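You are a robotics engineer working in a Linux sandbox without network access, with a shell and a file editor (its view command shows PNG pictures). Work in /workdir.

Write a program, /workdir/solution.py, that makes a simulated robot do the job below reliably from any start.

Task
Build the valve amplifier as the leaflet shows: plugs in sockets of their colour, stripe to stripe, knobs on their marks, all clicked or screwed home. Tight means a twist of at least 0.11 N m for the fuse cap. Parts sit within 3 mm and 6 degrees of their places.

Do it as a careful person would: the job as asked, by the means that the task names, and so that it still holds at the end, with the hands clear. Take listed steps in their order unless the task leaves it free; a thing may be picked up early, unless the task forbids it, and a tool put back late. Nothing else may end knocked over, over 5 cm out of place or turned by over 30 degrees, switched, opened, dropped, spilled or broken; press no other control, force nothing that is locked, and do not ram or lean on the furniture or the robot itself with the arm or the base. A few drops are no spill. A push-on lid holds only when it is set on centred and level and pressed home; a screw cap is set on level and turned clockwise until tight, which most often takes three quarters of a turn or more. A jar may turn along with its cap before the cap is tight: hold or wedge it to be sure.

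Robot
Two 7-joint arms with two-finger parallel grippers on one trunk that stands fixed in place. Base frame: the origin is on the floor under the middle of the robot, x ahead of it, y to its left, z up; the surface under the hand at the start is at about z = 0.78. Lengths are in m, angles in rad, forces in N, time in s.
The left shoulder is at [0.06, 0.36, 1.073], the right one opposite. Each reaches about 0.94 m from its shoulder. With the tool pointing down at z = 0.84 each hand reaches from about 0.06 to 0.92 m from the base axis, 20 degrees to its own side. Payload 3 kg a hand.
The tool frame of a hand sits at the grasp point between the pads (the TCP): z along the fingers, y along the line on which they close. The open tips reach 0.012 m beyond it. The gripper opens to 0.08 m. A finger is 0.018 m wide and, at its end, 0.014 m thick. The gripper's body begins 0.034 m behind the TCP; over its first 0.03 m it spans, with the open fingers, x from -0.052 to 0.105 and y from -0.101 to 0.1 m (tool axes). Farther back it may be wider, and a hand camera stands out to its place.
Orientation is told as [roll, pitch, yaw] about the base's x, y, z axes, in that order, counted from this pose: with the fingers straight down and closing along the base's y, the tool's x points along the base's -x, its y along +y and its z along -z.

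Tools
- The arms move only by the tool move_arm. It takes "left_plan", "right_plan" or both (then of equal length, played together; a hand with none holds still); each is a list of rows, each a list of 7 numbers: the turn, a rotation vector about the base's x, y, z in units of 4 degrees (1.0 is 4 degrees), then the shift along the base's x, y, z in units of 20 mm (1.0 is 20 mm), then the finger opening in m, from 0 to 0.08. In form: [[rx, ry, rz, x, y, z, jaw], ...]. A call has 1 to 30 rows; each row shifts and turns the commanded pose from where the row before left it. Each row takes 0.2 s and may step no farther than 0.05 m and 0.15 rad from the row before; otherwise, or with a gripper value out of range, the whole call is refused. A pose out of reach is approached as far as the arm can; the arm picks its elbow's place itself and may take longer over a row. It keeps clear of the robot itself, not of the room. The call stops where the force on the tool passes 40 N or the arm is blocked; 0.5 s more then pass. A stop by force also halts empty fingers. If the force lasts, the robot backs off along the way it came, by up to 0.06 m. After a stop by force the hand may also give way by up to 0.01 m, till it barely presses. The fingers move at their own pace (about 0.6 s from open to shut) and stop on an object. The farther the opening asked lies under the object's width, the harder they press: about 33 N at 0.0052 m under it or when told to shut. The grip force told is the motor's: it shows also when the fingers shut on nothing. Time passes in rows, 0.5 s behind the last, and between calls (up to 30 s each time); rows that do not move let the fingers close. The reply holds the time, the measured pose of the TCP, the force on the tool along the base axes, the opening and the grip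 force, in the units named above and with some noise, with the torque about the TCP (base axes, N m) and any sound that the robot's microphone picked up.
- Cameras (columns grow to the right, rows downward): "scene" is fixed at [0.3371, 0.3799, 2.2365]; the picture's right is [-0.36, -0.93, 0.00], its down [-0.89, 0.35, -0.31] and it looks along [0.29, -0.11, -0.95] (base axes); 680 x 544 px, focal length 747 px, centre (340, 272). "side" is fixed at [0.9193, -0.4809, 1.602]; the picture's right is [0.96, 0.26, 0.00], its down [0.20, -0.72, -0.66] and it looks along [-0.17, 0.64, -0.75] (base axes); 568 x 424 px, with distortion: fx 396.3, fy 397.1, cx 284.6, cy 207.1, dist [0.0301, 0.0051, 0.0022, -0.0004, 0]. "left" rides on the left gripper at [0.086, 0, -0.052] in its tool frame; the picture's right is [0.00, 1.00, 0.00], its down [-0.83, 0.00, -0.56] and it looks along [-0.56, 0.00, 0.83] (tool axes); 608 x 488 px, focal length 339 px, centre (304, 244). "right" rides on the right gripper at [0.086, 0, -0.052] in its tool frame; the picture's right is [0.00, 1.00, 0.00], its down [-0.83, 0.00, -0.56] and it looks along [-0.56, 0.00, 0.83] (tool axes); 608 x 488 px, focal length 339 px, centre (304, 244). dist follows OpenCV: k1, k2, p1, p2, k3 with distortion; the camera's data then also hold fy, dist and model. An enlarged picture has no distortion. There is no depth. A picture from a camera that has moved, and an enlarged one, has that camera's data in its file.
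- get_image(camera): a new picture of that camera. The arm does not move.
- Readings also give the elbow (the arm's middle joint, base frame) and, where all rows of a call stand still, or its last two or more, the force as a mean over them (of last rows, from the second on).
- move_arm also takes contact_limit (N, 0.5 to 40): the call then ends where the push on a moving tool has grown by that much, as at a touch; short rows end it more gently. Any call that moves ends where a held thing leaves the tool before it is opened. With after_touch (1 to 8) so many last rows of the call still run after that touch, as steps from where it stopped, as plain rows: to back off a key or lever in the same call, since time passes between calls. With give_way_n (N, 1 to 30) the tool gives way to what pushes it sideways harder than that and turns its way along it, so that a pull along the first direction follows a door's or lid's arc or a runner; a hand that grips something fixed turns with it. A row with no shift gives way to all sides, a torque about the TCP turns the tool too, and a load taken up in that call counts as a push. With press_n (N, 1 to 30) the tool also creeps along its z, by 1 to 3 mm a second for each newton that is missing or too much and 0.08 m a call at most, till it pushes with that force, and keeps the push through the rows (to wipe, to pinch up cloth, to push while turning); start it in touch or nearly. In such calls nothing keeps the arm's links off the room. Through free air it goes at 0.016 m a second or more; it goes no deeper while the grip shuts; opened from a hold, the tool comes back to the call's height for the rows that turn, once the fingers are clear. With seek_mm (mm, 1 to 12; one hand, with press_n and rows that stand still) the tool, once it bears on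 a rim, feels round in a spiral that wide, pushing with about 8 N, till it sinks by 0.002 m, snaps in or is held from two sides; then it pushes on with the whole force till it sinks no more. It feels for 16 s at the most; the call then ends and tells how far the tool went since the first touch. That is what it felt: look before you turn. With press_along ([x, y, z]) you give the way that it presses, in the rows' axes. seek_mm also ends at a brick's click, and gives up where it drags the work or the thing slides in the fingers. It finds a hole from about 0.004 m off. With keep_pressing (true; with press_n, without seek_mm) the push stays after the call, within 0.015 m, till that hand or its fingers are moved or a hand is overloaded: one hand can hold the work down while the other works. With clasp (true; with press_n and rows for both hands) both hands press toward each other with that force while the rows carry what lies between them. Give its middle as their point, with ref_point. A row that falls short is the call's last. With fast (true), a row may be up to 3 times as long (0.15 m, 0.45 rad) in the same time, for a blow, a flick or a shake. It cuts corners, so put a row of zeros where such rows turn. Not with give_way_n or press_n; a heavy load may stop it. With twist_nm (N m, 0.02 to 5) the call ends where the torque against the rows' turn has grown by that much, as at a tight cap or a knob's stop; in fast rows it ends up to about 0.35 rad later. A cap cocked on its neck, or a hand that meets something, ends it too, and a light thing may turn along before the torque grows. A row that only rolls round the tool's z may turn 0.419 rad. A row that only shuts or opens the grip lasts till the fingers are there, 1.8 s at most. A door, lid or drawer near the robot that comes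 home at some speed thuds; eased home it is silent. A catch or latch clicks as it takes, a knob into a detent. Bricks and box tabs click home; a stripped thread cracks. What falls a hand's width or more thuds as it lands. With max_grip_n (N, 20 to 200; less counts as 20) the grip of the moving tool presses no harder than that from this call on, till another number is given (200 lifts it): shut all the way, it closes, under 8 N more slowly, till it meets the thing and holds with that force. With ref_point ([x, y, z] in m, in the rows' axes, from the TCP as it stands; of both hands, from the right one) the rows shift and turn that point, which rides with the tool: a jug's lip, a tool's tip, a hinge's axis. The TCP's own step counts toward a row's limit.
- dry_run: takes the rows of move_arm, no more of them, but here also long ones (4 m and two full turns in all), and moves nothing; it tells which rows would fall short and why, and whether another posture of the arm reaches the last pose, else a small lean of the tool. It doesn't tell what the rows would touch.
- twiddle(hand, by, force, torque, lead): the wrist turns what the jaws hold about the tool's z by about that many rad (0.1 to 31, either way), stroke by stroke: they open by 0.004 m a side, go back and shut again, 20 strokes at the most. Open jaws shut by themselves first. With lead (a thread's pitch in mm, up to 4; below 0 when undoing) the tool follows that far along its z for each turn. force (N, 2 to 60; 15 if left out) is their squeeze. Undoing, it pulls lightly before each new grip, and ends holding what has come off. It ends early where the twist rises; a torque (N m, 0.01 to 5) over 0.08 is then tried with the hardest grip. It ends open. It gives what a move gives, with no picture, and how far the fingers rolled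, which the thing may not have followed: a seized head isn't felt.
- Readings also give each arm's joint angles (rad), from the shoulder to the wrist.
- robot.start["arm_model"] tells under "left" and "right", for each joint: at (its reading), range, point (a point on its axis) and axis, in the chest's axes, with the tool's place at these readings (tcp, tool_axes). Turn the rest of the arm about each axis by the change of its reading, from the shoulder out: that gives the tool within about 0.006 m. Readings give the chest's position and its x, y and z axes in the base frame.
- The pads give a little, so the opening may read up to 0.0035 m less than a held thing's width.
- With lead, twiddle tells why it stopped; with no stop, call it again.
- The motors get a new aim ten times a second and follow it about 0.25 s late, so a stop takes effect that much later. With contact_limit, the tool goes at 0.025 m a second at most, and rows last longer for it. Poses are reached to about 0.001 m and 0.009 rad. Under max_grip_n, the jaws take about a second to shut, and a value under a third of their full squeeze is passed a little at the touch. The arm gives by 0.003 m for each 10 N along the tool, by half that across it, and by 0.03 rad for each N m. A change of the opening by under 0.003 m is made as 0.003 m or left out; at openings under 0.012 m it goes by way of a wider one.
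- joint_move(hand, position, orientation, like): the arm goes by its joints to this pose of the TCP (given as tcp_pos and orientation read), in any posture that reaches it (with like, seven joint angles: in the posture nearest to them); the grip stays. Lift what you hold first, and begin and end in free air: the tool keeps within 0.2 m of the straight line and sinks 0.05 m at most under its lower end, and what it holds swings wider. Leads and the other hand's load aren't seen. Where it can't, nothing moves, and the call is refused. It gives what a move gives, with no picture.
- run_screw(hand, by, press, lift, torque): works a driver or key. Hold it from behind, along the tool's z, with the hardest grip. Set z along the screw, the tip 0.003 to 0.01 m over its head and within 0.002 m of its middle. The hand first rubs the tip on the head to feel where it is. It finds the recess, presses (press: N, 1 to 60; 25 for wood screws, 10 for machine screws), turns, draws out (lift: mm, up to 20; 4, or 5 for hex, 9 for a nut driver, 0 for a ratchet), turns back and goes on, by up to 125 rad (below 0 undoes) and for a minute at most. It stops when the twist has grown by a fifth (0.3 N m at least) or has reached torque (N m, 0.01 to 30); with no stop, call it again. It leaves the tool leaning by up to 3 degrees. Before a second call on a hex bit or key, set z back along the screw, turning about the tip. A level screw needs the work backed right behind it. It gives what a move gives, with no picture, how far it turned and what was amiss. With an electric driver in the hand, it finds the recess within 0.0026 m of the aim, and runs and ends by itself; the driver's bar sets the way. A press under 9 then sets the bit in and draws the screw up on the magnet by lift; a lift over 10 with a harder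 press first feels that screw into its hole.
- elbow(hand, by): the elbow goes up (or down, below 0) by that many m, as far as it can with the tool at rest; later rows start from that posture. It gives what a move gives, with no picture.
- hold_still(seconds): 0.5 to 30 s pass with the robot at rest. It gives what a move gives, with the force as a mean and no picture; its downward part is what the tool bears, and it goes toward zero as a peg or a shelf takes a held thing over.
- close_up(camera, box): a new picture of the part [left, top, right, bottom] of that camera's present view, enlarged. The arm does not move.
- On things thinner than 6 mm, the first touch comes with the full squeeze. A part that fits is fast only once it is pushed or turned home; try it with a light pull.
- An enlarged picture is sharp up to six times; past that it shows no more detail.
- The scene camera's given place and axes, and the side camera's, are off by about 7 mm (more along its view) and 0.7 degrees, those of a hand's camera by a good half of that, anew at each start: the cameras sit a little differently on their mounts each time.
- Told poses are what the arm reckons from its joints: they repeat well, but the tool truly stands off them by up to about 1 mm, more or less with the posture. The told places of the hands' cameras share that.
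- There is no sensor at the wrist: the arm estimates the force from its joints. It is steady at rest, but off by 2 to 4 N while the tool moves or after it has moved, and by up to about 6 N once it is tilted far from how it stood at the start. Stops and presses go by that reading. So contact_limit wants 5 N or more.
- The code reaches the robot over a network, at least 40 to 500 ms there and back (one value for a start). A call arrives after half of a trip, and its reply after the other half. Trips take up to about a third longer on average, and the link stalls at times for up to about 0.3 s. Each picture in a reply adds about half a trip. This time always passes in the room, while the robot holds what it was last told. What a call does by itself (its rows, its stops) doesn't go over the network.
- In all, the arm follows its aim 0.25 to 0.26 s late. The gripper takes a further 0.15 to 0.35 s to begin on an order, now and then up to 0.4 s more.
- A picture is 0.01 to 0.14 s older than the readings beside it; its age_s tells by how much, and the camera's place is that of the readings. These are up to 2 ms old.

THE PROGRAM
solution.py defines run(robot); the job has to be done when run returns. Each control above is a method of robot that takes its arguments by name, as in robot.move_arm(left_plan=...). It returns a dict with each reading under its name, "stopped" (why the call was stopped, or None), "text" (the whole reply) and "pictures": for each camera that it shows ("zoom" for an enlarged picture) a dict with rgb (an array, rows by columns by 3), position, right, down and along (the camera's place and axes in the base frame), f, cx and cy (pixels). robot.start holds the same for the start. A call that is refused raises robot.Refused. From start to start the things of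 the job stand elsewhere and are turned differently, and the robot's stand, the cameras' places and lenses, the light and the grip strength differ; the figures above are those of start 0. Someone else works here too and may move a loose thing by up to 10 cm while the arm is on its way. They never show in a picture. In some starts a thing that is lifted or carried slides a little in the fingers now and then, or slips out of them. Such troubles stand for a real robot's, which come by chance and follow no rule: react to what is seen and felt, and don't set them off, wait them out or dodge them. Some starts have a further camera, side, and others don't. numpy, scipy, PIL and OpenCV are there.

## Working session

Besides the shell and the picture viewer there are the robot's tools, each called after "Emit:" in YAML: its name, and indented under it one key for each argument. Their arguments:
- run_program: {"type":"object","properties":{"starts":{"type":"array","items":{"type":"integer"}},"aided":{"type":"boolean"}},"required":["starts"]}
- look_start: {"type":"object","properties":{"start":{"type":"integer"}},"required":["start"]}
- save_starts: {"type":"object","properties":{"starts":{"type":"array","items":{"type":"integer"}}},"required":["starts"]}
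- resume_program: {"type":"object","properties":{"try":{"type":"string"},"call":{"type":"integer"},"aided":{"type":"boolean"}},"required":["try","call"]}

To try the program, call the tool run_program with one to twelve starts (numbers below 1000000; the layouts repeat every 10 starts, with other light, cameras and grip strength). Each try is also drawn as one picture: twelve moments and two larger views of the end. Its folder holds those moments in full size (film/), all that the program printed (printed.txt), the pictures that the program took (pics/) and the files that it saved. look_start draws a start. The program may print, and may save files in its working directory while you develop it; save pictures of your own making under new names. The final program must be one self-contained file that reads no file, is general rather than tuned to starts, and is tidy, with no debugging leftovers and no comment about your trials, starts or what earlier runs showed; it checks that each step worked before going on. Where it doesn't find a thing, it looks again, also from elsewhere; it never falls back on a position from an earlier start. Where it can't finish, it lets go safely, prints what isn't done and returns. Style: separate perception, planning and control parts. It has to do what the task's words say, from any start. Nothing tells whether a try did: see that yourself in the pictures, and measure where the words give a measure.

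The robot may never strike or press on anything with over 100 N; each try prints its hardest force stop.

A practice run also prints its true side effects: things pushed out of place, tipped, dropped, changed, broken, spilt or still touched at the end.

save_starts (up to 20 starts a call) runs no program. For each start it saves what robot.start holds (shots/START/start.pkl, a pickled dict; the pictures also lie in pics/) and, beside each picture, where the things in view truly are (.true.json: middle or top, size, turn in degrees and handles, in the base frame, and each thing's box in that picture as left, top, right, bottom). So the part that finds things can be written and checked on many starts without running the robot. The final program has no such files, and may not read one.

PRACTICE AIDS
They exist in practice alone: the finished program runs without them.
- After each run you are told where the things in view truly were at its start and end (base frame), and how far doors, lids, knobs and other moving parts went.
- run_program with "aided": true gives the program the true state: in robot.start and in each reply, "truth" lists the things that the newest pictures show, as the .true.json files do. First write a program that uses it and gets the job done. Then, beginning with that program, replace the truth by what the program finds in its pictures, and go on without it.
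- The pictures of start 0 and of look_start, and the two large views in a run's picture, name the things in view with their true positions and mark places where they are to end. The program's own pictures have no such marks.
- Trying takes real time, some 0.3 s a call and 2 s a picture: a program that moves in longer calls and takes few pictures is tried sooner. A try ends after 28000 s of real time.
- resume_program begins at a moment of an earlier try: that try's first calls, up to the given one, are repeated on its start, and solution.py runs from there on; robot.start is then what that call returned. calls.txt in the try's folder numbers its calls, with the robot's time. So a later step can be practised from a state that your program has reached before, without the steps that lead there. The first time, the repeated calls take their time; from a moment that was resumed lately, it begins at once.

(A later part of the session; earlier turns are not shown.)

```bash
cd /workdir && cat src/30_reach.py src/32_space.py src/36_sight.py
```

```text
# ======================================================================================
# Planning
# ======================================================================================

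@dataclass
class Posture:
    """How an arm stands, elbow up, at one or more tool poses."""
    roll: np.ndarray        # reading of the last joint
    forearm: Pose           # at the wrist, with z along the axis that it bends about and x toward the elbow
    ease: np.ndarray        # 1 where comfortable, below 0 where out of reach


class Reach:
    """A quick model of what one arm can reach, taken from the robot's description of it."""

    def __init__(self, model, chest):
        points, axes = np.array(model["point"]), np.array(model["axis"])
        tool_axis = unit(np.array(model["tcp"]) - points[6])
        self.shoulder = np.array(chest) + points[0]
        self.upper = np.linalg.norm(points[3] - points[1])
        self.fore = np.linalg.norm(points[4] - points[3])
        self.crank = np.arccos(abs(axes[4] @ unit(points[4] - points[3])))
        self.offset = np.linalg.norm(np.cross(model["tcp"] - points[5], tool_axis))
        self.length = (model["tcp"] - points[5]) @ tool_axis
        self.sense = -np.sign(axes[6] @ tool_axis)
        self.roll_range = model["range"][6]
        self.model, self.chest = model, np.array(chest)

    def tool_at(self, joints):
        """The tool pose at one or more sets of joint angles."""
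        tool = Pose(self.model["tcp"], np.transpose(self.model["tool_axes"]))
        for k in reversed(range(7)):
            turn = rotation(np.multiply.outer(joints[..., k] - self.model["at"][k], self.model["axis"][k]))
            tool = Pose(self.model["point"][k] - turn @ self.model["point"][k], turn) @ tool
        return tool.shifted(self.chest)

    def joints_for(self, tool):
        """The joint angles at which the arm holds this pose with its elbow straight up."""
        def misfit(free):
            reached = self.tool_at(np.insert(free, 2, 0))
            return np.concatenate([4 * (reached.p - tool.p), rotation_vector(reached.R @ tool.R.T)])

        guess = [self.model["axis"][0][2] * bearing(tool.p - self.shoulder), 0.3, 1.8, 0, 1.2, self.posture(tool).roll]
        low, high = np.delete(self.model["range"], 2, axis=0).T
        return np.insert(least_squares(misfit, np.clip(guess, low + 0.01, high - 0.01), bounds=(low, high), xtol=1e-4).x, 2, 0)

    def posture(self, tool):
        flange = tool.p - self.length * tool.axis
        forearm = unit(unit((flange - self.shoulder) * [1, 1, 0]) - 0.4 * UP)
        outward = np.zeros_like(flange)
        for _ in range(8):
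            previous = outward
            outward = unit(0.5 * previous + unit(forearm - dot(forearm, tool.axis)[..., None] * tool.axis))
            span = flange - self.offset * outward - self.shoulder
            distance = np.linalg.norm(span, axis=-1)
            cosine = (distance ** 2 + self.fore ** 2 - self.upper ** 2) / (2 * distance * self.fore)
            slope = (np.arcsin(span[..., 2] / distance) - np.arccos(np.clip(cosine, -1, 1)))[..., None]
            radial = unit(span * [1, 1, 0])
            forearm = np.cos(slope - self.crank) * radial + np.sin(slope - self.crank) * UP
        hinge = unit(np.cross(outward, tool.axis))
        slack = self.upper + self.fore - distance
        bend = np.arccos(np.clip(dot(forearm, tool.axis), -1, 1))
        twist = np.arccos(np.clip(dot(hinge, np.cross(UP, radial)), -1, 1))
        low, high = self.roll_range
        middle = (low + high) / 2
        angle = np.arctan2(-dot(outward, tool.R[..., 1]), -dot(outward, tool.R[..., 0]))
        roll = middle + wrap(self.sense * angle - middle)
        ease = np.min([(slack - 3 * MM) / (30 * MM), (distance - 0.27) / 0.05, (bend - 0.3) / 0.25, (2.5 - bend) / 0.4,
                       (2.2 - twist) / 0.6, (roll - low - 0.12) / 0.25, (high - roll - 0.12) / 0.25,
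                       (0.05 - np.linalg.norm(outward - previous, axis=-1)) / 0.02, np.ones_like(bend)], axis=0)
        return Posture(roll, Pose(self.shoulder + span, np.stack([-forearm, np.cross(forearm, hinge), hinge], axis=-1)), ease)

    def between(self, start, goal):
        """Evenly spaced tool poses from start to goal that keep the last joint inside its range."""
        ends = Pose.stack([start, goal])
        tilts, rolls = swing(-UP, ends.axis), self.posture(ends).roll
        turn = np.linalg.norm(tilts[1] - tilts[0]) + abs(rolls[1] - rolls[0])
        count = int(max(np.linalg.norm(goal.p - start.p) / (8 * MM), turn / 0.04)) + 2
        path = Pose(np.linspace(start.p, goal.p, count), rotation(np.linspace(*tilts, count)) @ TOOL_DOWN)
        missing = np.linspace(*rolls, count) - self.posture(path).roll
        return Pose(path.p, path.R @ rot_z(-self.sense * missing))


def solid_points(solids, step):
    return np.concatenate([pose.apply(shape.surface(step)) for shape, pose in solids])


HAND_POINTS = np.concatenate([solid_points(HAND_SOLIDS[:1], 7 * MM), solid_points(HAND_SOLIDS[1:3], 21 * MM),
                              solid_points(HAND_SOLIDS[3:6], 9 * MM), solid_points(HAND_SOLIDS[6:], 25 * MM)])
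FOREARM_POINTS = solid_points([(rod(-120, 120, 52), Pose()), (rod(0, 300, 58), Pose(R=rot_y(np.pi / 2)))], 40 * MM)


@lru_cache(50)
def hand_points(opening):
    return np.concatenate([HAND_POINTS, solid_points(finger_solids(opening), 6.5 * MM)])


@cache
def skin(shape, step):
    return shape.surface(step)


def load_points(kind, grip):
    return grip.inverse().apply(skin(kind.shape, 10 * MM))


class Space:
    """The bench as a height map. What clears it can also be lifted straight up."""

    CELL = 1 * MM
    MARGINS = np.array([1, 3, 6, 11, 22]) * MM
    HEADROOM = np.array([1, 2.5, 3, 4, 20]) * MM
    LOW, HIGH = np.array([-0.30, -0.82]), np.array([0.45, 0.82])
    LAMP = Block((148, 450), (200, 460), (200, 600))    # the room round the lamp that hangs over a corner of the mat

    def __init__(self, chassis, parts, floor=0.0):
        self.frame = chassis.inverse()
        x, y = (np.arange(a, b, self.CELL) for a, b in zip(self.LOW, self.HIGH))
        on_mat = np.outer((x > MAT.low[0]) & (x < MAT.high[0]), (y > MAT.low[1]) & (y < MAT.high[1]))
        heights = np.where(on_mat, MAT.top, MAT.bottom) + floor
        # The leaflet and the appliances behind the mat lean away from it.
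        behind = np.maximum(x - MAT.high[0] - 10 * MM, 0)[:, None]
        leaflet = np.where(behind > 0, MAT.top + 50 * MM + 1.8 * behind, -1)
        heights = np.maximum(heights, np.where(abs(y) < 0.225, leaflet, MAT.bottom + 1.6 * behind - 15 * MM))
        self.heights = heights.astype(np.float32)
        for shape, place in CHASSIS_SOLIDS:
            self._add(shape, Pose(place))
        for part in parts:
            self._add(part.kind.shape, self.frame @ part.pose)
        self.heights = cv2.morphologyEx(self.heights, cv2.MORPH_CLOSE, np.ones((3, 3), np.uint8))
        self.grown = [self.heights]
        for extra in np.diff(self.MARGINS, prepend=0):
            size = 2 * round(extra / self.CELL) + 1
            self.grown.append(cv2.dilate(self.grown[-1], cv2.getStructuringElement(cv2.MORPH_ELLIPSE, (size, size))))
        del self.grown[0]

    def _cells(self, local):
        index = np.rint((local[..., :2] - self.LOW.astype(local.dtype)) / self.CELL).astype(np.int32)
        rows, columns = self.heights.shape
        return np.clip(index[..., 0], 0, rows - 1) * columns + np.clip(index[..., 1], 0, columns - 1)

    def _add(self, shape, pose):
        points = pose.apply(skin(shape, self.CELL))
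        np.maximum.at(self.heights.ravel(), self._cells(points), points[:, 2].astype(np.float32))

    def gaps(self, poses, points, levels=slice(None)):
        """For each margin and each pose, the least height of the points over the bench."""
        local = self.frame @ poses
        points = points.astype(np.float32)
        gaps = [np.zeros((len(self.grown[levels]), 0))]
        for begin in range(0, len(local), 400):
            some = local[begin:begin + 400]
            world = points @ np.swapaxes(some.R, 1, 2).astype(np.float32) + some.p[:, None].astype(np.float32)
            cells = self._cells(world)
            gaps.append([(world[..., 2] - heights.ravel()[cells]).min(axis=1) for heights in self.grown[levels]])
        return np.concatenate(gaps, axis=1)

    def room(self, poses, points):
        """1 where the points have plenty of room at a pose, down to 0 where they barely clear, else -1."""
        room = np.full(len(poses), -1.0)
        some = self.gaps(poses, points[::11], slice(0, 1))[0] > self.HEADROOM[0]
        grades = np.clip(self.gaps(poses[some], points, slice(0, 4)) / self.HEADROOM[:4, None], 0, 1)
        room[some] = np.where(grades[0] >= 1, 0.05 + np.array([0.45, 0.3, 0.2]) @ grades[1:], -1.0)
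        return room

    def lift(self, poses, points):
        """How far each pose has to rise for the points to be safe in fast travel."""
        return np.maximum(self.HEADROOM[-1] - self.gaps(poses, points, slice(-1, None))[0], 0)

    def passable(self, poses, points):
        """Whether the points keep about half of that room at all the poses."""
        return self.gaps(poses, points, slice(-2, -1)).min() > self.HEADROOM[-1] / 2

    def at_lamp(self, tools):
        return self.LAMP.holds((self.frame @ tools).apply(HAND_POINTS[::9])).any(axis=-1)

    def from_edge(self, places):
        """How far places are behind the front edge of the mat, which is all but that of the table."""
        return self.frame.apply(places)[..., 0] - MAT.low[0]

    def hazard(self, places):
        """How bad a fall would be at these places: a part may roll off the table, or lodge on the deck."""
        on_deck = CHASSIS_BODY.holds(self.frame.apply(places) * [1, 1, 0], 1 * MM)
        return np.maximum(1 - self.from_edge(places) / 0.16, 0.5 * on_deck)

    def support(self, kind, place):
        """The height at which this kind of part would stand at a place: on its seat, or over the deck, mat or table."""
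        local = self.frame.apply(place)
        tops = [solid.top for solid in (CHASSIS_BODY, MAT) if solid.holds(np.append(local[:2], solid.top - MM))]
        seats = [seat[2] for seat in kind.seats if level_distance(seat, local) < 4 * MM]
        return max(seats, default=max(tops, default=MAT.bottom) + RING_HEIGHT * kind.plug) - self.frame.p[2]

    def covers(self, part):
        """Whether something lies over a part, so that it cannot be lifted. What is inside a hollow one does not count."""
        if part.kind in (COVER, SHIELD):
            return False
        points = part.pose.apply(core_points(part.kind.shape))
        points = self.frame.apply(points[points[:, 2] > part.middle[2]])
        return np.any(self.heights.ravel()[self._cells(points)] > points[:, 2] + 6 * MM)

    def lets_slide(self, part, way):
        """Whether a part could slide this way, giving way a little to what it brushes, and stay on what it rests on."""
        kind, end = part.kind, part.middle + way
        spine = kind.middle + (skin(kind.shape, 4 * MM) - kind.middle) * [0.65, 0.65, 0.85]
        points = (self.frame @ part.pose.shifted(spaced(0, way, 4 * MM))).apply(spine)
        gaps = (points[..., 2] - self.heights.ravel()[self._cells(points)]).min(axis=1)
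        drop = self.support(kind, part.middle) - self.support(kind, end + 10 * MM * unit(way))
        return gaps.min() >= min(gaps[0], 0) and drop < 20 * MM and self.from_edge(end) > min(self.from_edge(part.middle), 50 * MM) - MM

    def is_free(self, place, radius):
        """Whether a disc at this place would have nothing on it."""
        disc = np.multiply.outer(np.linspace(0, radius, 5), heading(np.arange(24) * 15 * DEG)).reshape(-1, 3)
        return self.gaps(Pose().shifted([place]), disc, slice(2, 3))[0, 0] > -2 * MM

    @cached_property
    def bare_room(self):
        """For each cell, how far the mat is bare all round it."""
        return cv2.distanceTransform((abs(self.heights - MAT.top) < 1 * MM).astype(np.uint8), cv2.DIST_C, 3) * self.CELL

    @property
    def roomiest(self):
        cell = np.array(np.unravel_index(self.bare_room.argmax(), self.bare_room.shape))
        return self.frame.inverse().apply([*self.LOW + self.CELL * cell, MAT.top])

    def bare_spots(self, radius, wishes):
        """For each wished place the nearest other spot on the mat that has this much free room all round."""
        room = self.bare_room
        cells = 5 * np.argwhere(room[::5, ::5] > radius)
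        places = self.frame.inverse() @ Pose().shifted(np.insert(self.LOW + self.CELL * cells, 2, MAT.top, axis=1))
        costs, spots = -2 * np.minimum(room[tuple(cells.T)], radius + 30 * MM), []
        for wish in wishes:
            if np.isfinite(costs).any():
                spots.append(places[np.argmin(costs + level_distance(places.p, wish))])
                costs[level_distance(places.p, spots[-1].p) < 60 * MM] = np.inf
        return spots

    def in_sight(self, eyes, targets):
        """For an eye, or for each of several, which of the targets nothing hides."""
        eyes, targets = self.frame.apply(eyes), self.frame.apply(targets)
        toward = unit(eyes[..., None, :] - targets)
        along = (targets + distance * toward for distance in np.arange(8, 160, 4) * MM)
        return np.all([points[..., 2] > self.heights.ravel()[self._cells(points)] for points in along], axis=0)


def route(reach, space, start, goal, points, loaded=False):
    """Tool poses that rise, cross over everything and end straight over the goal, or None.

    A load stays over the table, and is turned at that end of the way where a fall would do less harm.
    """
    def waypoint(pose, inward, righting):
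        pose = pose.turned(righting * swing(pose.axis, -UP), pose.p)
        pose = pose.raised(space.lift(Pose.stack([pose]), points)[0])
        inward = min(inward, max(space.from_edge(pose.p) - 80 * MM, 0)) if loaded else inward
        return pose.shifted(inward * unit((reach.shoulder - pose.p) * [1, 1, 0]))

    def ways():
        safer, other = sorted((start, goal), key=lambda end: space.hazard(end.p))
        if loaded and space.hazard(other.p) > space.hazard(safer.p) + 0.2:
            yield [other.shifted((safer.p - other.p) * [1, 1, 0])]
        yield []
        for way in [(0.04, 0), (0.1, 0), (-0.05, 0), (0.1, 0.8)]:
            yield [waypoint(start, *way), waypoint(goal, *way)]

    best, most = None, -np.inf
    for way in ways():
        path = Pose.stack([reach.between(a, b) for a, b in zip([start, *way], [*way, goal])])
        needed = path.p[:, 2] + space.lift(path, points)
        path = path.raised(np.minimum(np.maximum.accumulate(needed), np.maximum.accumulate(needed[::-1])[::-1]) - path.p[:, 2])
        posture = reach.posture(path)
        jerk = np.linalg.norm(np.diff(path.R, axis=0), axis=(1, 2)).max()
        if min(posture.ease[[0, -1]]) < -0.25:
            return None
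        merit = min(posture.ease.min(), 0.1) - 10 * max(jerk - 0.25, 0) - 0.5 * space.at_lamp(path).any()
        if merit > most:
            best, most = path, merit
        if most > min(posture.ease[0], posture.ease[-1], 0.1) - 0.05:
            break
    return best if most > -0.6 else None


def may_swing(reach, space, path, points):
    """Whether a move by the joints is safe. The longer it is, the farther it may stray from the path foreseen."""
    length = np.linalg.norm(np.diff(path.p, axis=0), axis=1).sum()
    chord = Pose(np.linspace(path.p[0], path.p[-1], len(path)), path.R)
    sag = 0.1 * length * np.sin(np.linspace(0, np.pi, len(path)))
    ways = Pose.stack([path.raised(-sag), chord.raised(-sag)])
    return (length < 0.45 and not space.at_lamp(path).any() and space.passable(ways, points)
            and space.passable(reach.posture(ways).forearm, FOREARM_POINTS))


# ---- Where to look from --------------------------------------------------------------

UNSEEN_HEIGHT = 0.11        # how tall something may be that has not been found yet


def viewpoints(reach, space, target, distances):
    """Reachable, clear tool poses whose camera has the target in view."""
    yaw, pitch, above, distance = grid(
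        np.arange(0, 360, 15) * DEG, np.array([-40, -28, -14, 0, 14, 28]) * DEG, np.array([4, 18]) * DEG, distances).T
    axes = rot_z(yaw) @ rot_y(pitch) @ TOOL_DOWN
    direction = -(axes @ CAMERA_MOUNT.R @ rot_x(above))[..., 2]
    tools = Pose(target + distance[:, None] * direction - axes @ CAMERA_MOUNT.p, axes)
    ease = np.minimum(reach.posture(tools).ease, reach.posture(tools.raised(0.03)).ease)
    tools = tools[(ease > 0.5) & (direction[:, 2] > 0.45)]
    tools = tools[(space.frame @ tools).apply(HAND_POINTS[::9])[..., 0].max(axis=1) < MAT.high[0] - 50 * MM]
    tools = tools[space.lift(tools, hand_points(FULL_OPENING)[::2]) == 0]
    return tools[space.lift(reach.posture(tools).forearm, FOREARM_POINTS) == 0]


def eye_directions(tools, target):
    return unit(tools.apply(CAMERA_MOUNT.p) - target)


def calibration_tour(reach, space, chassis):
    """Tool poses that show the chassis from sides that differ as much as possible."""
    tools, traits = [], []
    for side in (-1, 1):
        target = chassis.apply([0, side * 0.09, 0])
        some = viewpoints(reach, space, target, [0.27])
        tools.append(some[eye_directions(some, target)[:, 2] > 0.62])
        traits.append(np.column_stack([tools[-1].R[..., 0], 2 * tools[-1].axis, np.full(len(tools[-1]), side / 2)]))
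    tools, traits, chosen = Pose.stack(tools), np.concatenate(traits), [0]
    while len(chosen) < 8:
        chosen.append(np.argmax(np.linalg.norm(traits[:, None] - traits[chosen], axis=2).min(axis=1)))
    return sorted(tools[chosen], key=lambda tool: reach.posture(tool).roll)


def survey_tour(reach, space, chassis, slant):
    """Tool poses that show this arm's half of the bench from above, leaning toward the slant."""
    side, tour = np.sign(reach.shoulder[1]), []
    for x, y in [(-12, 4), (14, 4), (14, 18), (12, 33), (12, 48), (2, 62), (-16, 62), (-20, 46), (-12, 34), (-12, 20)]:
        target = chassis.apply([x / 100, side * y / 100, MAT.top])
        tools = viewpoints(reach, space, target, [0.33])
        if len(tools):
            turning = abs(reach.posture(tools).roll - np.mean(reach.roll_range))
            tour.append(tools[np.argmax(eye_directions(tools, target) @ unit(UP + slant) - 0.02 * turning)])
    return tour


class CloseTour:
    """Chooses tool poses for close views of a part, each adding the most to those before it."""

    def __init__(self, reach, space, surroundings, part):
        self.tools = viewpoints(reach, space, part.middle, [0.16, 0.2, 0.25, 0.31])
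        self.eyes, self.directions = self.tools.apply(CAMERA_MOUNT.p), eye_directions(self.tools, part.middle)
        self.posture = reach.posture(self.tools)
        self.worth = (surroundings.in_sight(self.eyes, part.pose.apply(part.kind.shape.hull[::3])).mean(axis=1)
                      - 1.5 * np.linalg.norm(self.eyes - part.middle, axis=1) - 2 * (self.directions[:, 2] - 0.82) ** 2
                      + 0.2 * self.posture.ease - 0.04 * abs(self.posture.roll - np.mean(reach.roll_range)))
        self.novelty = np.full(len(self.tools), 0.9)
        # How squarely each eye sees each side of a standing plug's base, and how squarely that has been seen.
        self.sides = heading(np.arange(24) * 15 * DEG)
        bare = surroundings.in_sight(self.eyes, part.pose.p + PLUG_RADIUS * self.sides + 8 * MM * UP)
        self.sight = unit(self.directions * [1, 1, 0]) @ self.sides.T * bare * (part.kind.plug and part.standing)
        self.seen = np.zeros(len(self.sides))

    def next_pose(self, part, roll):
        """Where to look from next, given what is known of the part by now and how the wrist is turned."""
        gains = self.novelty + 1.5 * np.mean((self.sight > 0.5) & (self.seen <= 0.5), axis=1)
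        if reversible(part):
            gains += 0.7 * squareness(part, self.eyes)
        elif part.mark_seen:
            stripe = np.argmin(self.sides @ part.pose.R[:, 0])
            gains += 4 * np.maximum(self.sight[:, stripe] - self.seen[stripe], 0)
        best = np.argmax(self.worth + gains - 0.08 * abs(self.posture.roll - roll))
        self.worth[best] -= 1
        self.novelty = np.minimum(self.novelty, np.linalg.norm(self.directions - self.directions[best], axis=1))
        self.seen = np.maximum(self.seen, self.sight[best])
        return self.tools[best]
```

```bash
cd /workdir && cat src/40_arm.py src/42_lookout.py
```

```text
# ======================================================================================
# Control
# ======================================================================================

class Setback(Exception):
    """A step that did not work out; the hand has to be freed and the bench looked at again."""


class Doubt(Setback):
    """A setback for which another look at one part is enough."""


class Arm:
    """Moves one hand and takes its camera's pictures."""

    def __init__(self, robot, hand):
        self.robot, self.hand = robot, hand
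        self.reach = Reach(robot.start["arm_model"][hand], robot.start["chest position"])
        self.mount_error, self.white = np.zeros(6), np.ones(3)
        self.frame = Pose()     # brings what this arm reckons into line with the other one
        self.reply = robot.start
        self.aim = self.pose
        self.jaw = FULL_OPENING
        self.load = None        # the kind of part in the hand, and the tool's pose in that part's frame
        self.heard = ""
        outward = np.sign(self.reach.shoulder[1]) * 35 * DEG
        self.home = Pose(self.reach.shoulder + 0.57 * heading(outward), rot_z(outward) @ TOOL_DOWN)

    def reading(self, name):
        return self.reply[f"{self.hand}_{name}"]

    @property
    def pose(self):
        turn = Rotation.from_euler("xyz", self.reading("orientation")).as_matrix()
        return self.frame @ Pose(self.reading("tcp_pos"), turn @ TOOL_DOWN)

    @property
    def joints(self):
        return np.array(self.reading("joint angles"))

    @property
    def width(self):
        return self.reading("width")

    @property
    def force(self):
        return np.array(self.reading("ft_force"))

    @property
    def points(self):
        """The hand and what it holds, as points in the tool frame."""
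        points = hand_points(round(max(self.width, self.jaw), 3))
        return np.concatenate([points, load_points(*self.load)]) if self.load else points

    def is_at(self, goal, leeway=1.0):
        return close_by(goal, self.pose, leeway)

    def retake_aim(self):
        """Where nothing pushes the hand and it still is not at its aim, the robot has let go of that aim."""
        if not self.is_at(self.aim):
            self.aim = self.pose

    def order(self, control, **arguments):
        """Calls one of the robot's controls. Returns why it was stopped, if it was."""
        try:
            self.reply = control(**arguments)
        except self.robot.Refused as refusal:
            self.aim = self.pose
            raise Setback(f"a move was refused: {refusal}") from refusal
        text = self.reply["text"]
        self.heard += " ".join(line for line in text.splitlines() if line.startswith("heard"))
        if self.reply["stopped"] or "out of reach" in text and not self.is_at(self.aim):
            self.aim = self.pose
        return self.reply["stopped"]

    def row(self, start, end):
        turn, shift = rotation_vector(end.R @ start.R.T) / (4 * DEG), (end.p - start.p) / (20 * MM)
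        return [float(value) for value in (*turn @ self.frame.R, *shift @ self.frame.R, self.jaw)]

    def play(self, poses, **options):
        """Goes through the poses, one a row. Returns why it was stopped, if it was."""
        for begin in range(0, len(poses), 30):
            some = poses[begin:begin + 30]
            rows = [self.row(a, b) for a, b in zip([self.aim, *some], some)]
            self.aim = some[-1]
            stopped = self.order(self.robot.move_arm, **{f"{self.hand}_plan": rows}, **options)
            if self.aim is not some[-1]:
                return stopped
        return None

    @staticmethod
    def paced(path, step, turn=0.14):
        """The path as a list of poses no farther apart than the step and the turn."""
        turns = rotation_vector(path.R[1:] @ np.swapaxes(path.R[:-1], 1, 2))
        shifts = np.diff(path.p, axis=0)
        efforts = np.maximum(np.linalg.norm(shifts, axis=1) / step, np.linalg.norm(turns, axis=1) / turn) + 1e-9
        marks = np.concatenate([[0], np.cumsum(efforts)])
        places = np.interp(spaced(0, marks[-1], 1)[1:], marks, np.arange(len(path)))
        legs = np.minimum(places.astype(int), len(shifts) - 1)
        return [Pose(path.p[k] + (s - k) * shifts[k], rotation((s - k) * turns[k]) @ path.R[k])
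                for s, k in zip(places, legs)]

    def line(self, goal, step=15 * MM, **options):
        return self.play(self.paced(Pose.stack([self.aim, goal]), step), **options)

    def set_jaw(self, opening, **options):
        self.jaw = float(np.clip(opening, 0, FULL_OPENING))
        self.play([self.aim], **options)

    def cross(self, space, goal):
        """Rises, goes over whatever stands between and sinks to the goal."""
        path = route(self.reach, space, self.aim, goal, self.points, bool(self.load))
        if path is None:
            raise Setback(f"the {self.hand} arm finds no way")
        rise = self.paced(Pose.stack([self.aim, path[0]]), 20 * MM)
        sink = self.paced(Pose.stack([path[-1], goal]), 20 * MM)
        if self.play(rise + [path[0]] + self.paced(path, 40 * MM) + [path[-1]] + sink):
            raise Setback(f"the {self.hand} arm was stopped on its way")

    def swing(self, space, goal):
        """Goes to the goal by its joints, ending elbow up, if that way is short and clear. Returns whether it did."""
        own = self.frame.inverse() @ goal
        joints = self.reach.joints_for(own)
        path = self.frame @ self.reach.tool_at(np.linspace(self.joints, joints, 60))
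        if np.linalg.norm(path.p[-1] - goal.p) > 3 * MM or not may_swing(self.reach, space, path, self.points):
            return False
        if self.width < self.jaw - 5 * MM:
            self.set_jaw(self.jaw)
        orientation = Rotation.from_matrix(own.R @ TOOL_DOWN).as_euler("xyz")
        self.aim = goal
        try:
            stopped = self.order(self.robot.joint_move, hand=self.hand, position=own.p.tolist(),
                                 orientation=orientation.tolist(), like=joints.tolist())
        except Setback:
            return False
        if stopped:
            raise Setback(f"the {self.hand} arm was stopped on its way")
        return True

    def travel(self, space, goal):
        """Goes to a pose in free air. The elbow wanders when the arm follows rows, so it is set right as needed."""
        if self.load or not self.swing(space, goal):
            self.cross(space, goal)
            wander = abs(self.joints[2]) if self.is_at(goal) else np.inf
            if wander > 0.4 and not self.swing(space, goal) and wander > 0.9:
                self.cross(space, self.home)
                self.swing(space, self.home)
                self.cross(space, goal)
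        if not self.is_at(goal):
            self.aim = self.pose
            self.cross(space, goal)
        if not self.is_at(goal):
            raise Setback(f"the {self.hand} arm did not arrive")

    def over(self, space, pose):
        """The lowest pose straight over this one from which the hand may travel."""
        return pose.raised(space.lift(Pose.stack([pose]), self.points)[0])

    def lower(self, goal, heights, limit=9):
        """Sinks to each of these heights over the goal, making up for the arm's lag. Returns whether something stopped it."""
        for height in heights:
            lag = rotation(np.clip(rotation_vector(self.aim.R @ self.pose.R.T), -0.01, 0.01) / 2)
            drift = np.clip(self.aim.p - self.pose.p, -1.5 * MM, 1.5 * MM) / 2
            start, end = self.aim, Pose(goal.p + drift + height * UP, lag @ goal.R)
            if self.line(end, 4 * MM, contact_limit=limit):
                way = unit(end.p - start.p)
                self.aim = Pose(start.p + way * ((self.pose.p - start.p) @ way), end.R)
                self.retake_aim()
                return True
            if not self.is_at(end, 1.5):
                return True
        return False

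    def picture(self, target=None, radius=None):
        """A view through the hand's camera, enlarged to a ball round the target if one is given."""
        if target is None:
            picture = self.robot.get_image(camera=self.hand)["pictures"][self.hand]
        else:
            whole = View(self.robot.start["pictures"][self.hand])
            whole.told = self.pose @ CAMERA_MOUNT
            whole.remount(self.mount_error)
            half = whole.size / 2 * np.clip(2 * radius / whole.pixel_size(target) / whole.size[1], 1 / 6, 0.95)
            middle = np.clip(whole.project(target), half, whole.size - half)
            box = [int(round(edge)) for edge in (*(middle - half), *(middle + half))]
            picture = self.robot.close_up(camera=self.hand, box=box)["pictures"]["zoom"]
        view = View(picture, self.white, self.pose, self.width)
        view.told = self.frame @ view.told
        return view.remount(self.mount_error)


class Crew:
    """The two arms, of which only one is over the bench at a time."""

    def __init__(self, robot):
        self.arms = {hand: Arm(robot, hand) for hand in HANDS}

    def park(self, space, but=None):
        for arm in self.arms.values():
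            if arm.hand != but and np.linalg.norm(arm.aim.p - arm.home.p) > 10 * MM:
                arm.travel(space, arm.home)

    def free_hands(self):
        """Sets down whatever a hand still holds, right where it is."""
        for arm in self.arms.values():
            if arm.jaw == 0:
                if arm.load and arm.width > 10 * MM:
                    arm.lower(arm.aim, [TABLE_HEIGHT - arm.aim.p[2]], limit=7)
                arm.set_jaw(arm.width + 10 * MM)
            arm.load = None

    def call(self, hand, space):
        self.park(space, but=hand)
        return self.arms[hand]


class Lookout:
    """Takes the pictures that keep the model of the bench true."""

    PLAUSIBLE, FOUND, SURE = 0.15, 0.33, 0.45       # grades of a part's score

    def __init__(self, robot, crew):
        self.robot, self.crew = robot, crew
        self.bench, self.surveys = Bench(self.find_chassis()), 0
        for hand in HANDS:
            self.calibrate(hand)

    def find_chassis(self):
        def views():
            yield from (View(self.robot.start["pictures"][camera]) for camera in (*HANDS, "scene"))
            for arm in self.crew.arms.values():
                arm.line(arm.home, 30 * MM)
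            yield View(self.robot.get_image(camera="scene")["pictures"]["scene"])
            for arm in self.crew.arms.values():
                for inward in (0.4, 0.7, 1.0):
                    arm.line(Pose(arm.home.p * [1.2, 1 - inward, 1], TOOL_DOWN), 30 * MM)
                    yield arm.picture()
                arm.line(arm.home, 30 * MM)

        for chassis in map(spot_chassis, views()):
            if chassis is not None:
                return chassis
        raise Setback("the chassis was not found")

    def calibrate(self, hand):
        """Finds how a hand's camera sits on its mount, and where its arm reckons the chassis to be."""
        bench, views = self.bench, []
        space = bench.space(floor=UNSEEN_HEIGHT)
        arm = self.crew.call(hand, space)
        for _ in self.visits(arm, space, calibration_tour(arm.reach, space, bench.chassis)):
            views.append(arm.picture())
        arm.mount_error, chassis, count = calibrate(views, bench.chassis, [4 * MM, 0.007, 30 * MM, 0.1])
        if count < 3:
            raise Setback(f"the {hand} camera could not make out the chassis")
        arm.white = deck_colour(views, chassis)
        if hand == HANDS[0]:
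            bench.chassis = chassis
        arm.frame = bench.chassis @ chassis.inverse()
        arm.aim = arm.frame @ arm.aim

    @staticmethod
    def visits(arm, space, tour):
        """Brings the hand to each pose of a tour that it can get to."""
        arm.jaw = FULL_OPENING
        for tool in tour:
            try:
                arm.travel(space, tool)
            except Setback:
                continue
            yield tool

    def survey(self):
        """Looks over the whole bench for the loose parts, from another side each time."""
        bench, views = self.bench, []
        slant = 0.35 * heading(2.4 * self.surveys) * (self.surveys > 0)
        self.surveys += 1
        space = bench.space(floor=UNSEEN_HEIGHT)
        for hand in reversed(HANDS):
            arm = self.crew.call(hand, space)
            views += [arm.picture() for _ in self.visits(arm, space, survey_tour(arm.reach, space, bench.chassis, slant))]
        before, unseen = bench.loose(*LEAFLET), [part for part in bench.built() if part.doubt > MEASURED]
        bench.parts = [part for part in bench.parts if part not in before + unseen]
        wanted = {kind: bench.missing(kind) for kind in LEAFLET} | {RING: 9}
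        for part in find_parts(views, bench.chassis, wanted, before, bench.built(), bench.space(), on_deck=False):
            self.admit(part)
        wanted = {kind: bench.missing(kind) for kind in LEAFLET}
        for part in find_parts(views, bench.chassis, wanted, [], bench.parts, bench.space(), on_deck=True):
            self.admit(part)
        for part in unseen:     # what could not be made out on its seat must be there if it is nowhere else
            if bench.missing(part.kind):
                bench.swap(None, replace(part, doubt=MEASURED))

    def admit(self, part):
        """Adds a find to the bench if it is missing there, after a close look if it is doubtful."""
        def welcome(part):
            lacking = part.kind is RING or self.bench.missing(part.kind)
            return lacking and not any(overlap(part, other) for other in self.bench.parts)

        if part.score < (self.FOUND if part.kind is RING else self.PLAUSIBLE) or not welcome(part):
            return
        if part.score < self.SURE or part.kind is SHIELD and not part.standing:
            part = self.examine(replace(part, doubt=DISTURBED if part.score < self.FOUND else SIGHTED), floor=UNSEEN_HEIGHT)
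        if part and welcome(part):
            self.bench.swap(None, part)
            if part.kind.plug and part.pose.lean < 10 * DEG and part.pose.p[2] < self.bench.chassis.p[2]:
                self.admit(Part(RING, Pose(part.pose.p - RING_HEIGHT * UP), self.SURE))

    def examine(self, part, hand=None, floor=0.0):
        """The part as close views show it, or None if they do not. A hand that is to take it also sees its way round."""
        arms, kind = self.crew.arms, part.kind
        space, surroundings = self.bench.space(floor=floor), self.bench.space(part)
        nearest = min(arms, key=lambda hand: level_distance(arms[hand].reach.shoulder, part.middle))
        arm, views, found = self.crew.call(hand or nearest, space), [], replace(part, score=0)
        tour = CloseTour(arm.reach, space, surroundings, part)
        for _ in self.visits(arm, space, (tour.next_pose(found, arm.joints[-1]) for _ in tour.tools[:6])):
            views.append(arm.picture(part.middle, kind.size + 2 * part.doubt + 9 * MM))
            if len(views) < 2:
                continue
            found = measure(part, views, surroundings)
            if found.score < self.SURE:
                wider = measure(replace(part, doubt=SIGHTED if part.doubt > SIGHTED else DISTURBED), views, surroundings)
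                found = wider if wider.score > 1.1 * found.score else found
            unread = hand and (reversible(found) or kind.mark and found.standing) and found.mark_seen < PLAIN
            if found.score < self.PLAUSIBLE or not unread and (found.score > self.SURE or len(views) > 2):
                break
        return replace(found, doubt=MEASURED if hand else SIGHTED) if found.score > self.FOUND else None

    def verify(self, arm, part):
        """The part itself if pictures show it at its pose; else what they show of it near by, or None."""
        if confirms(arm.picture(part.middle, part.kind.size + 12 * MM), part, self.bench.space(part)):
            return part
        found = self.examine(part, arm.hand)
        return part if found and coincide(found, part) else found
```

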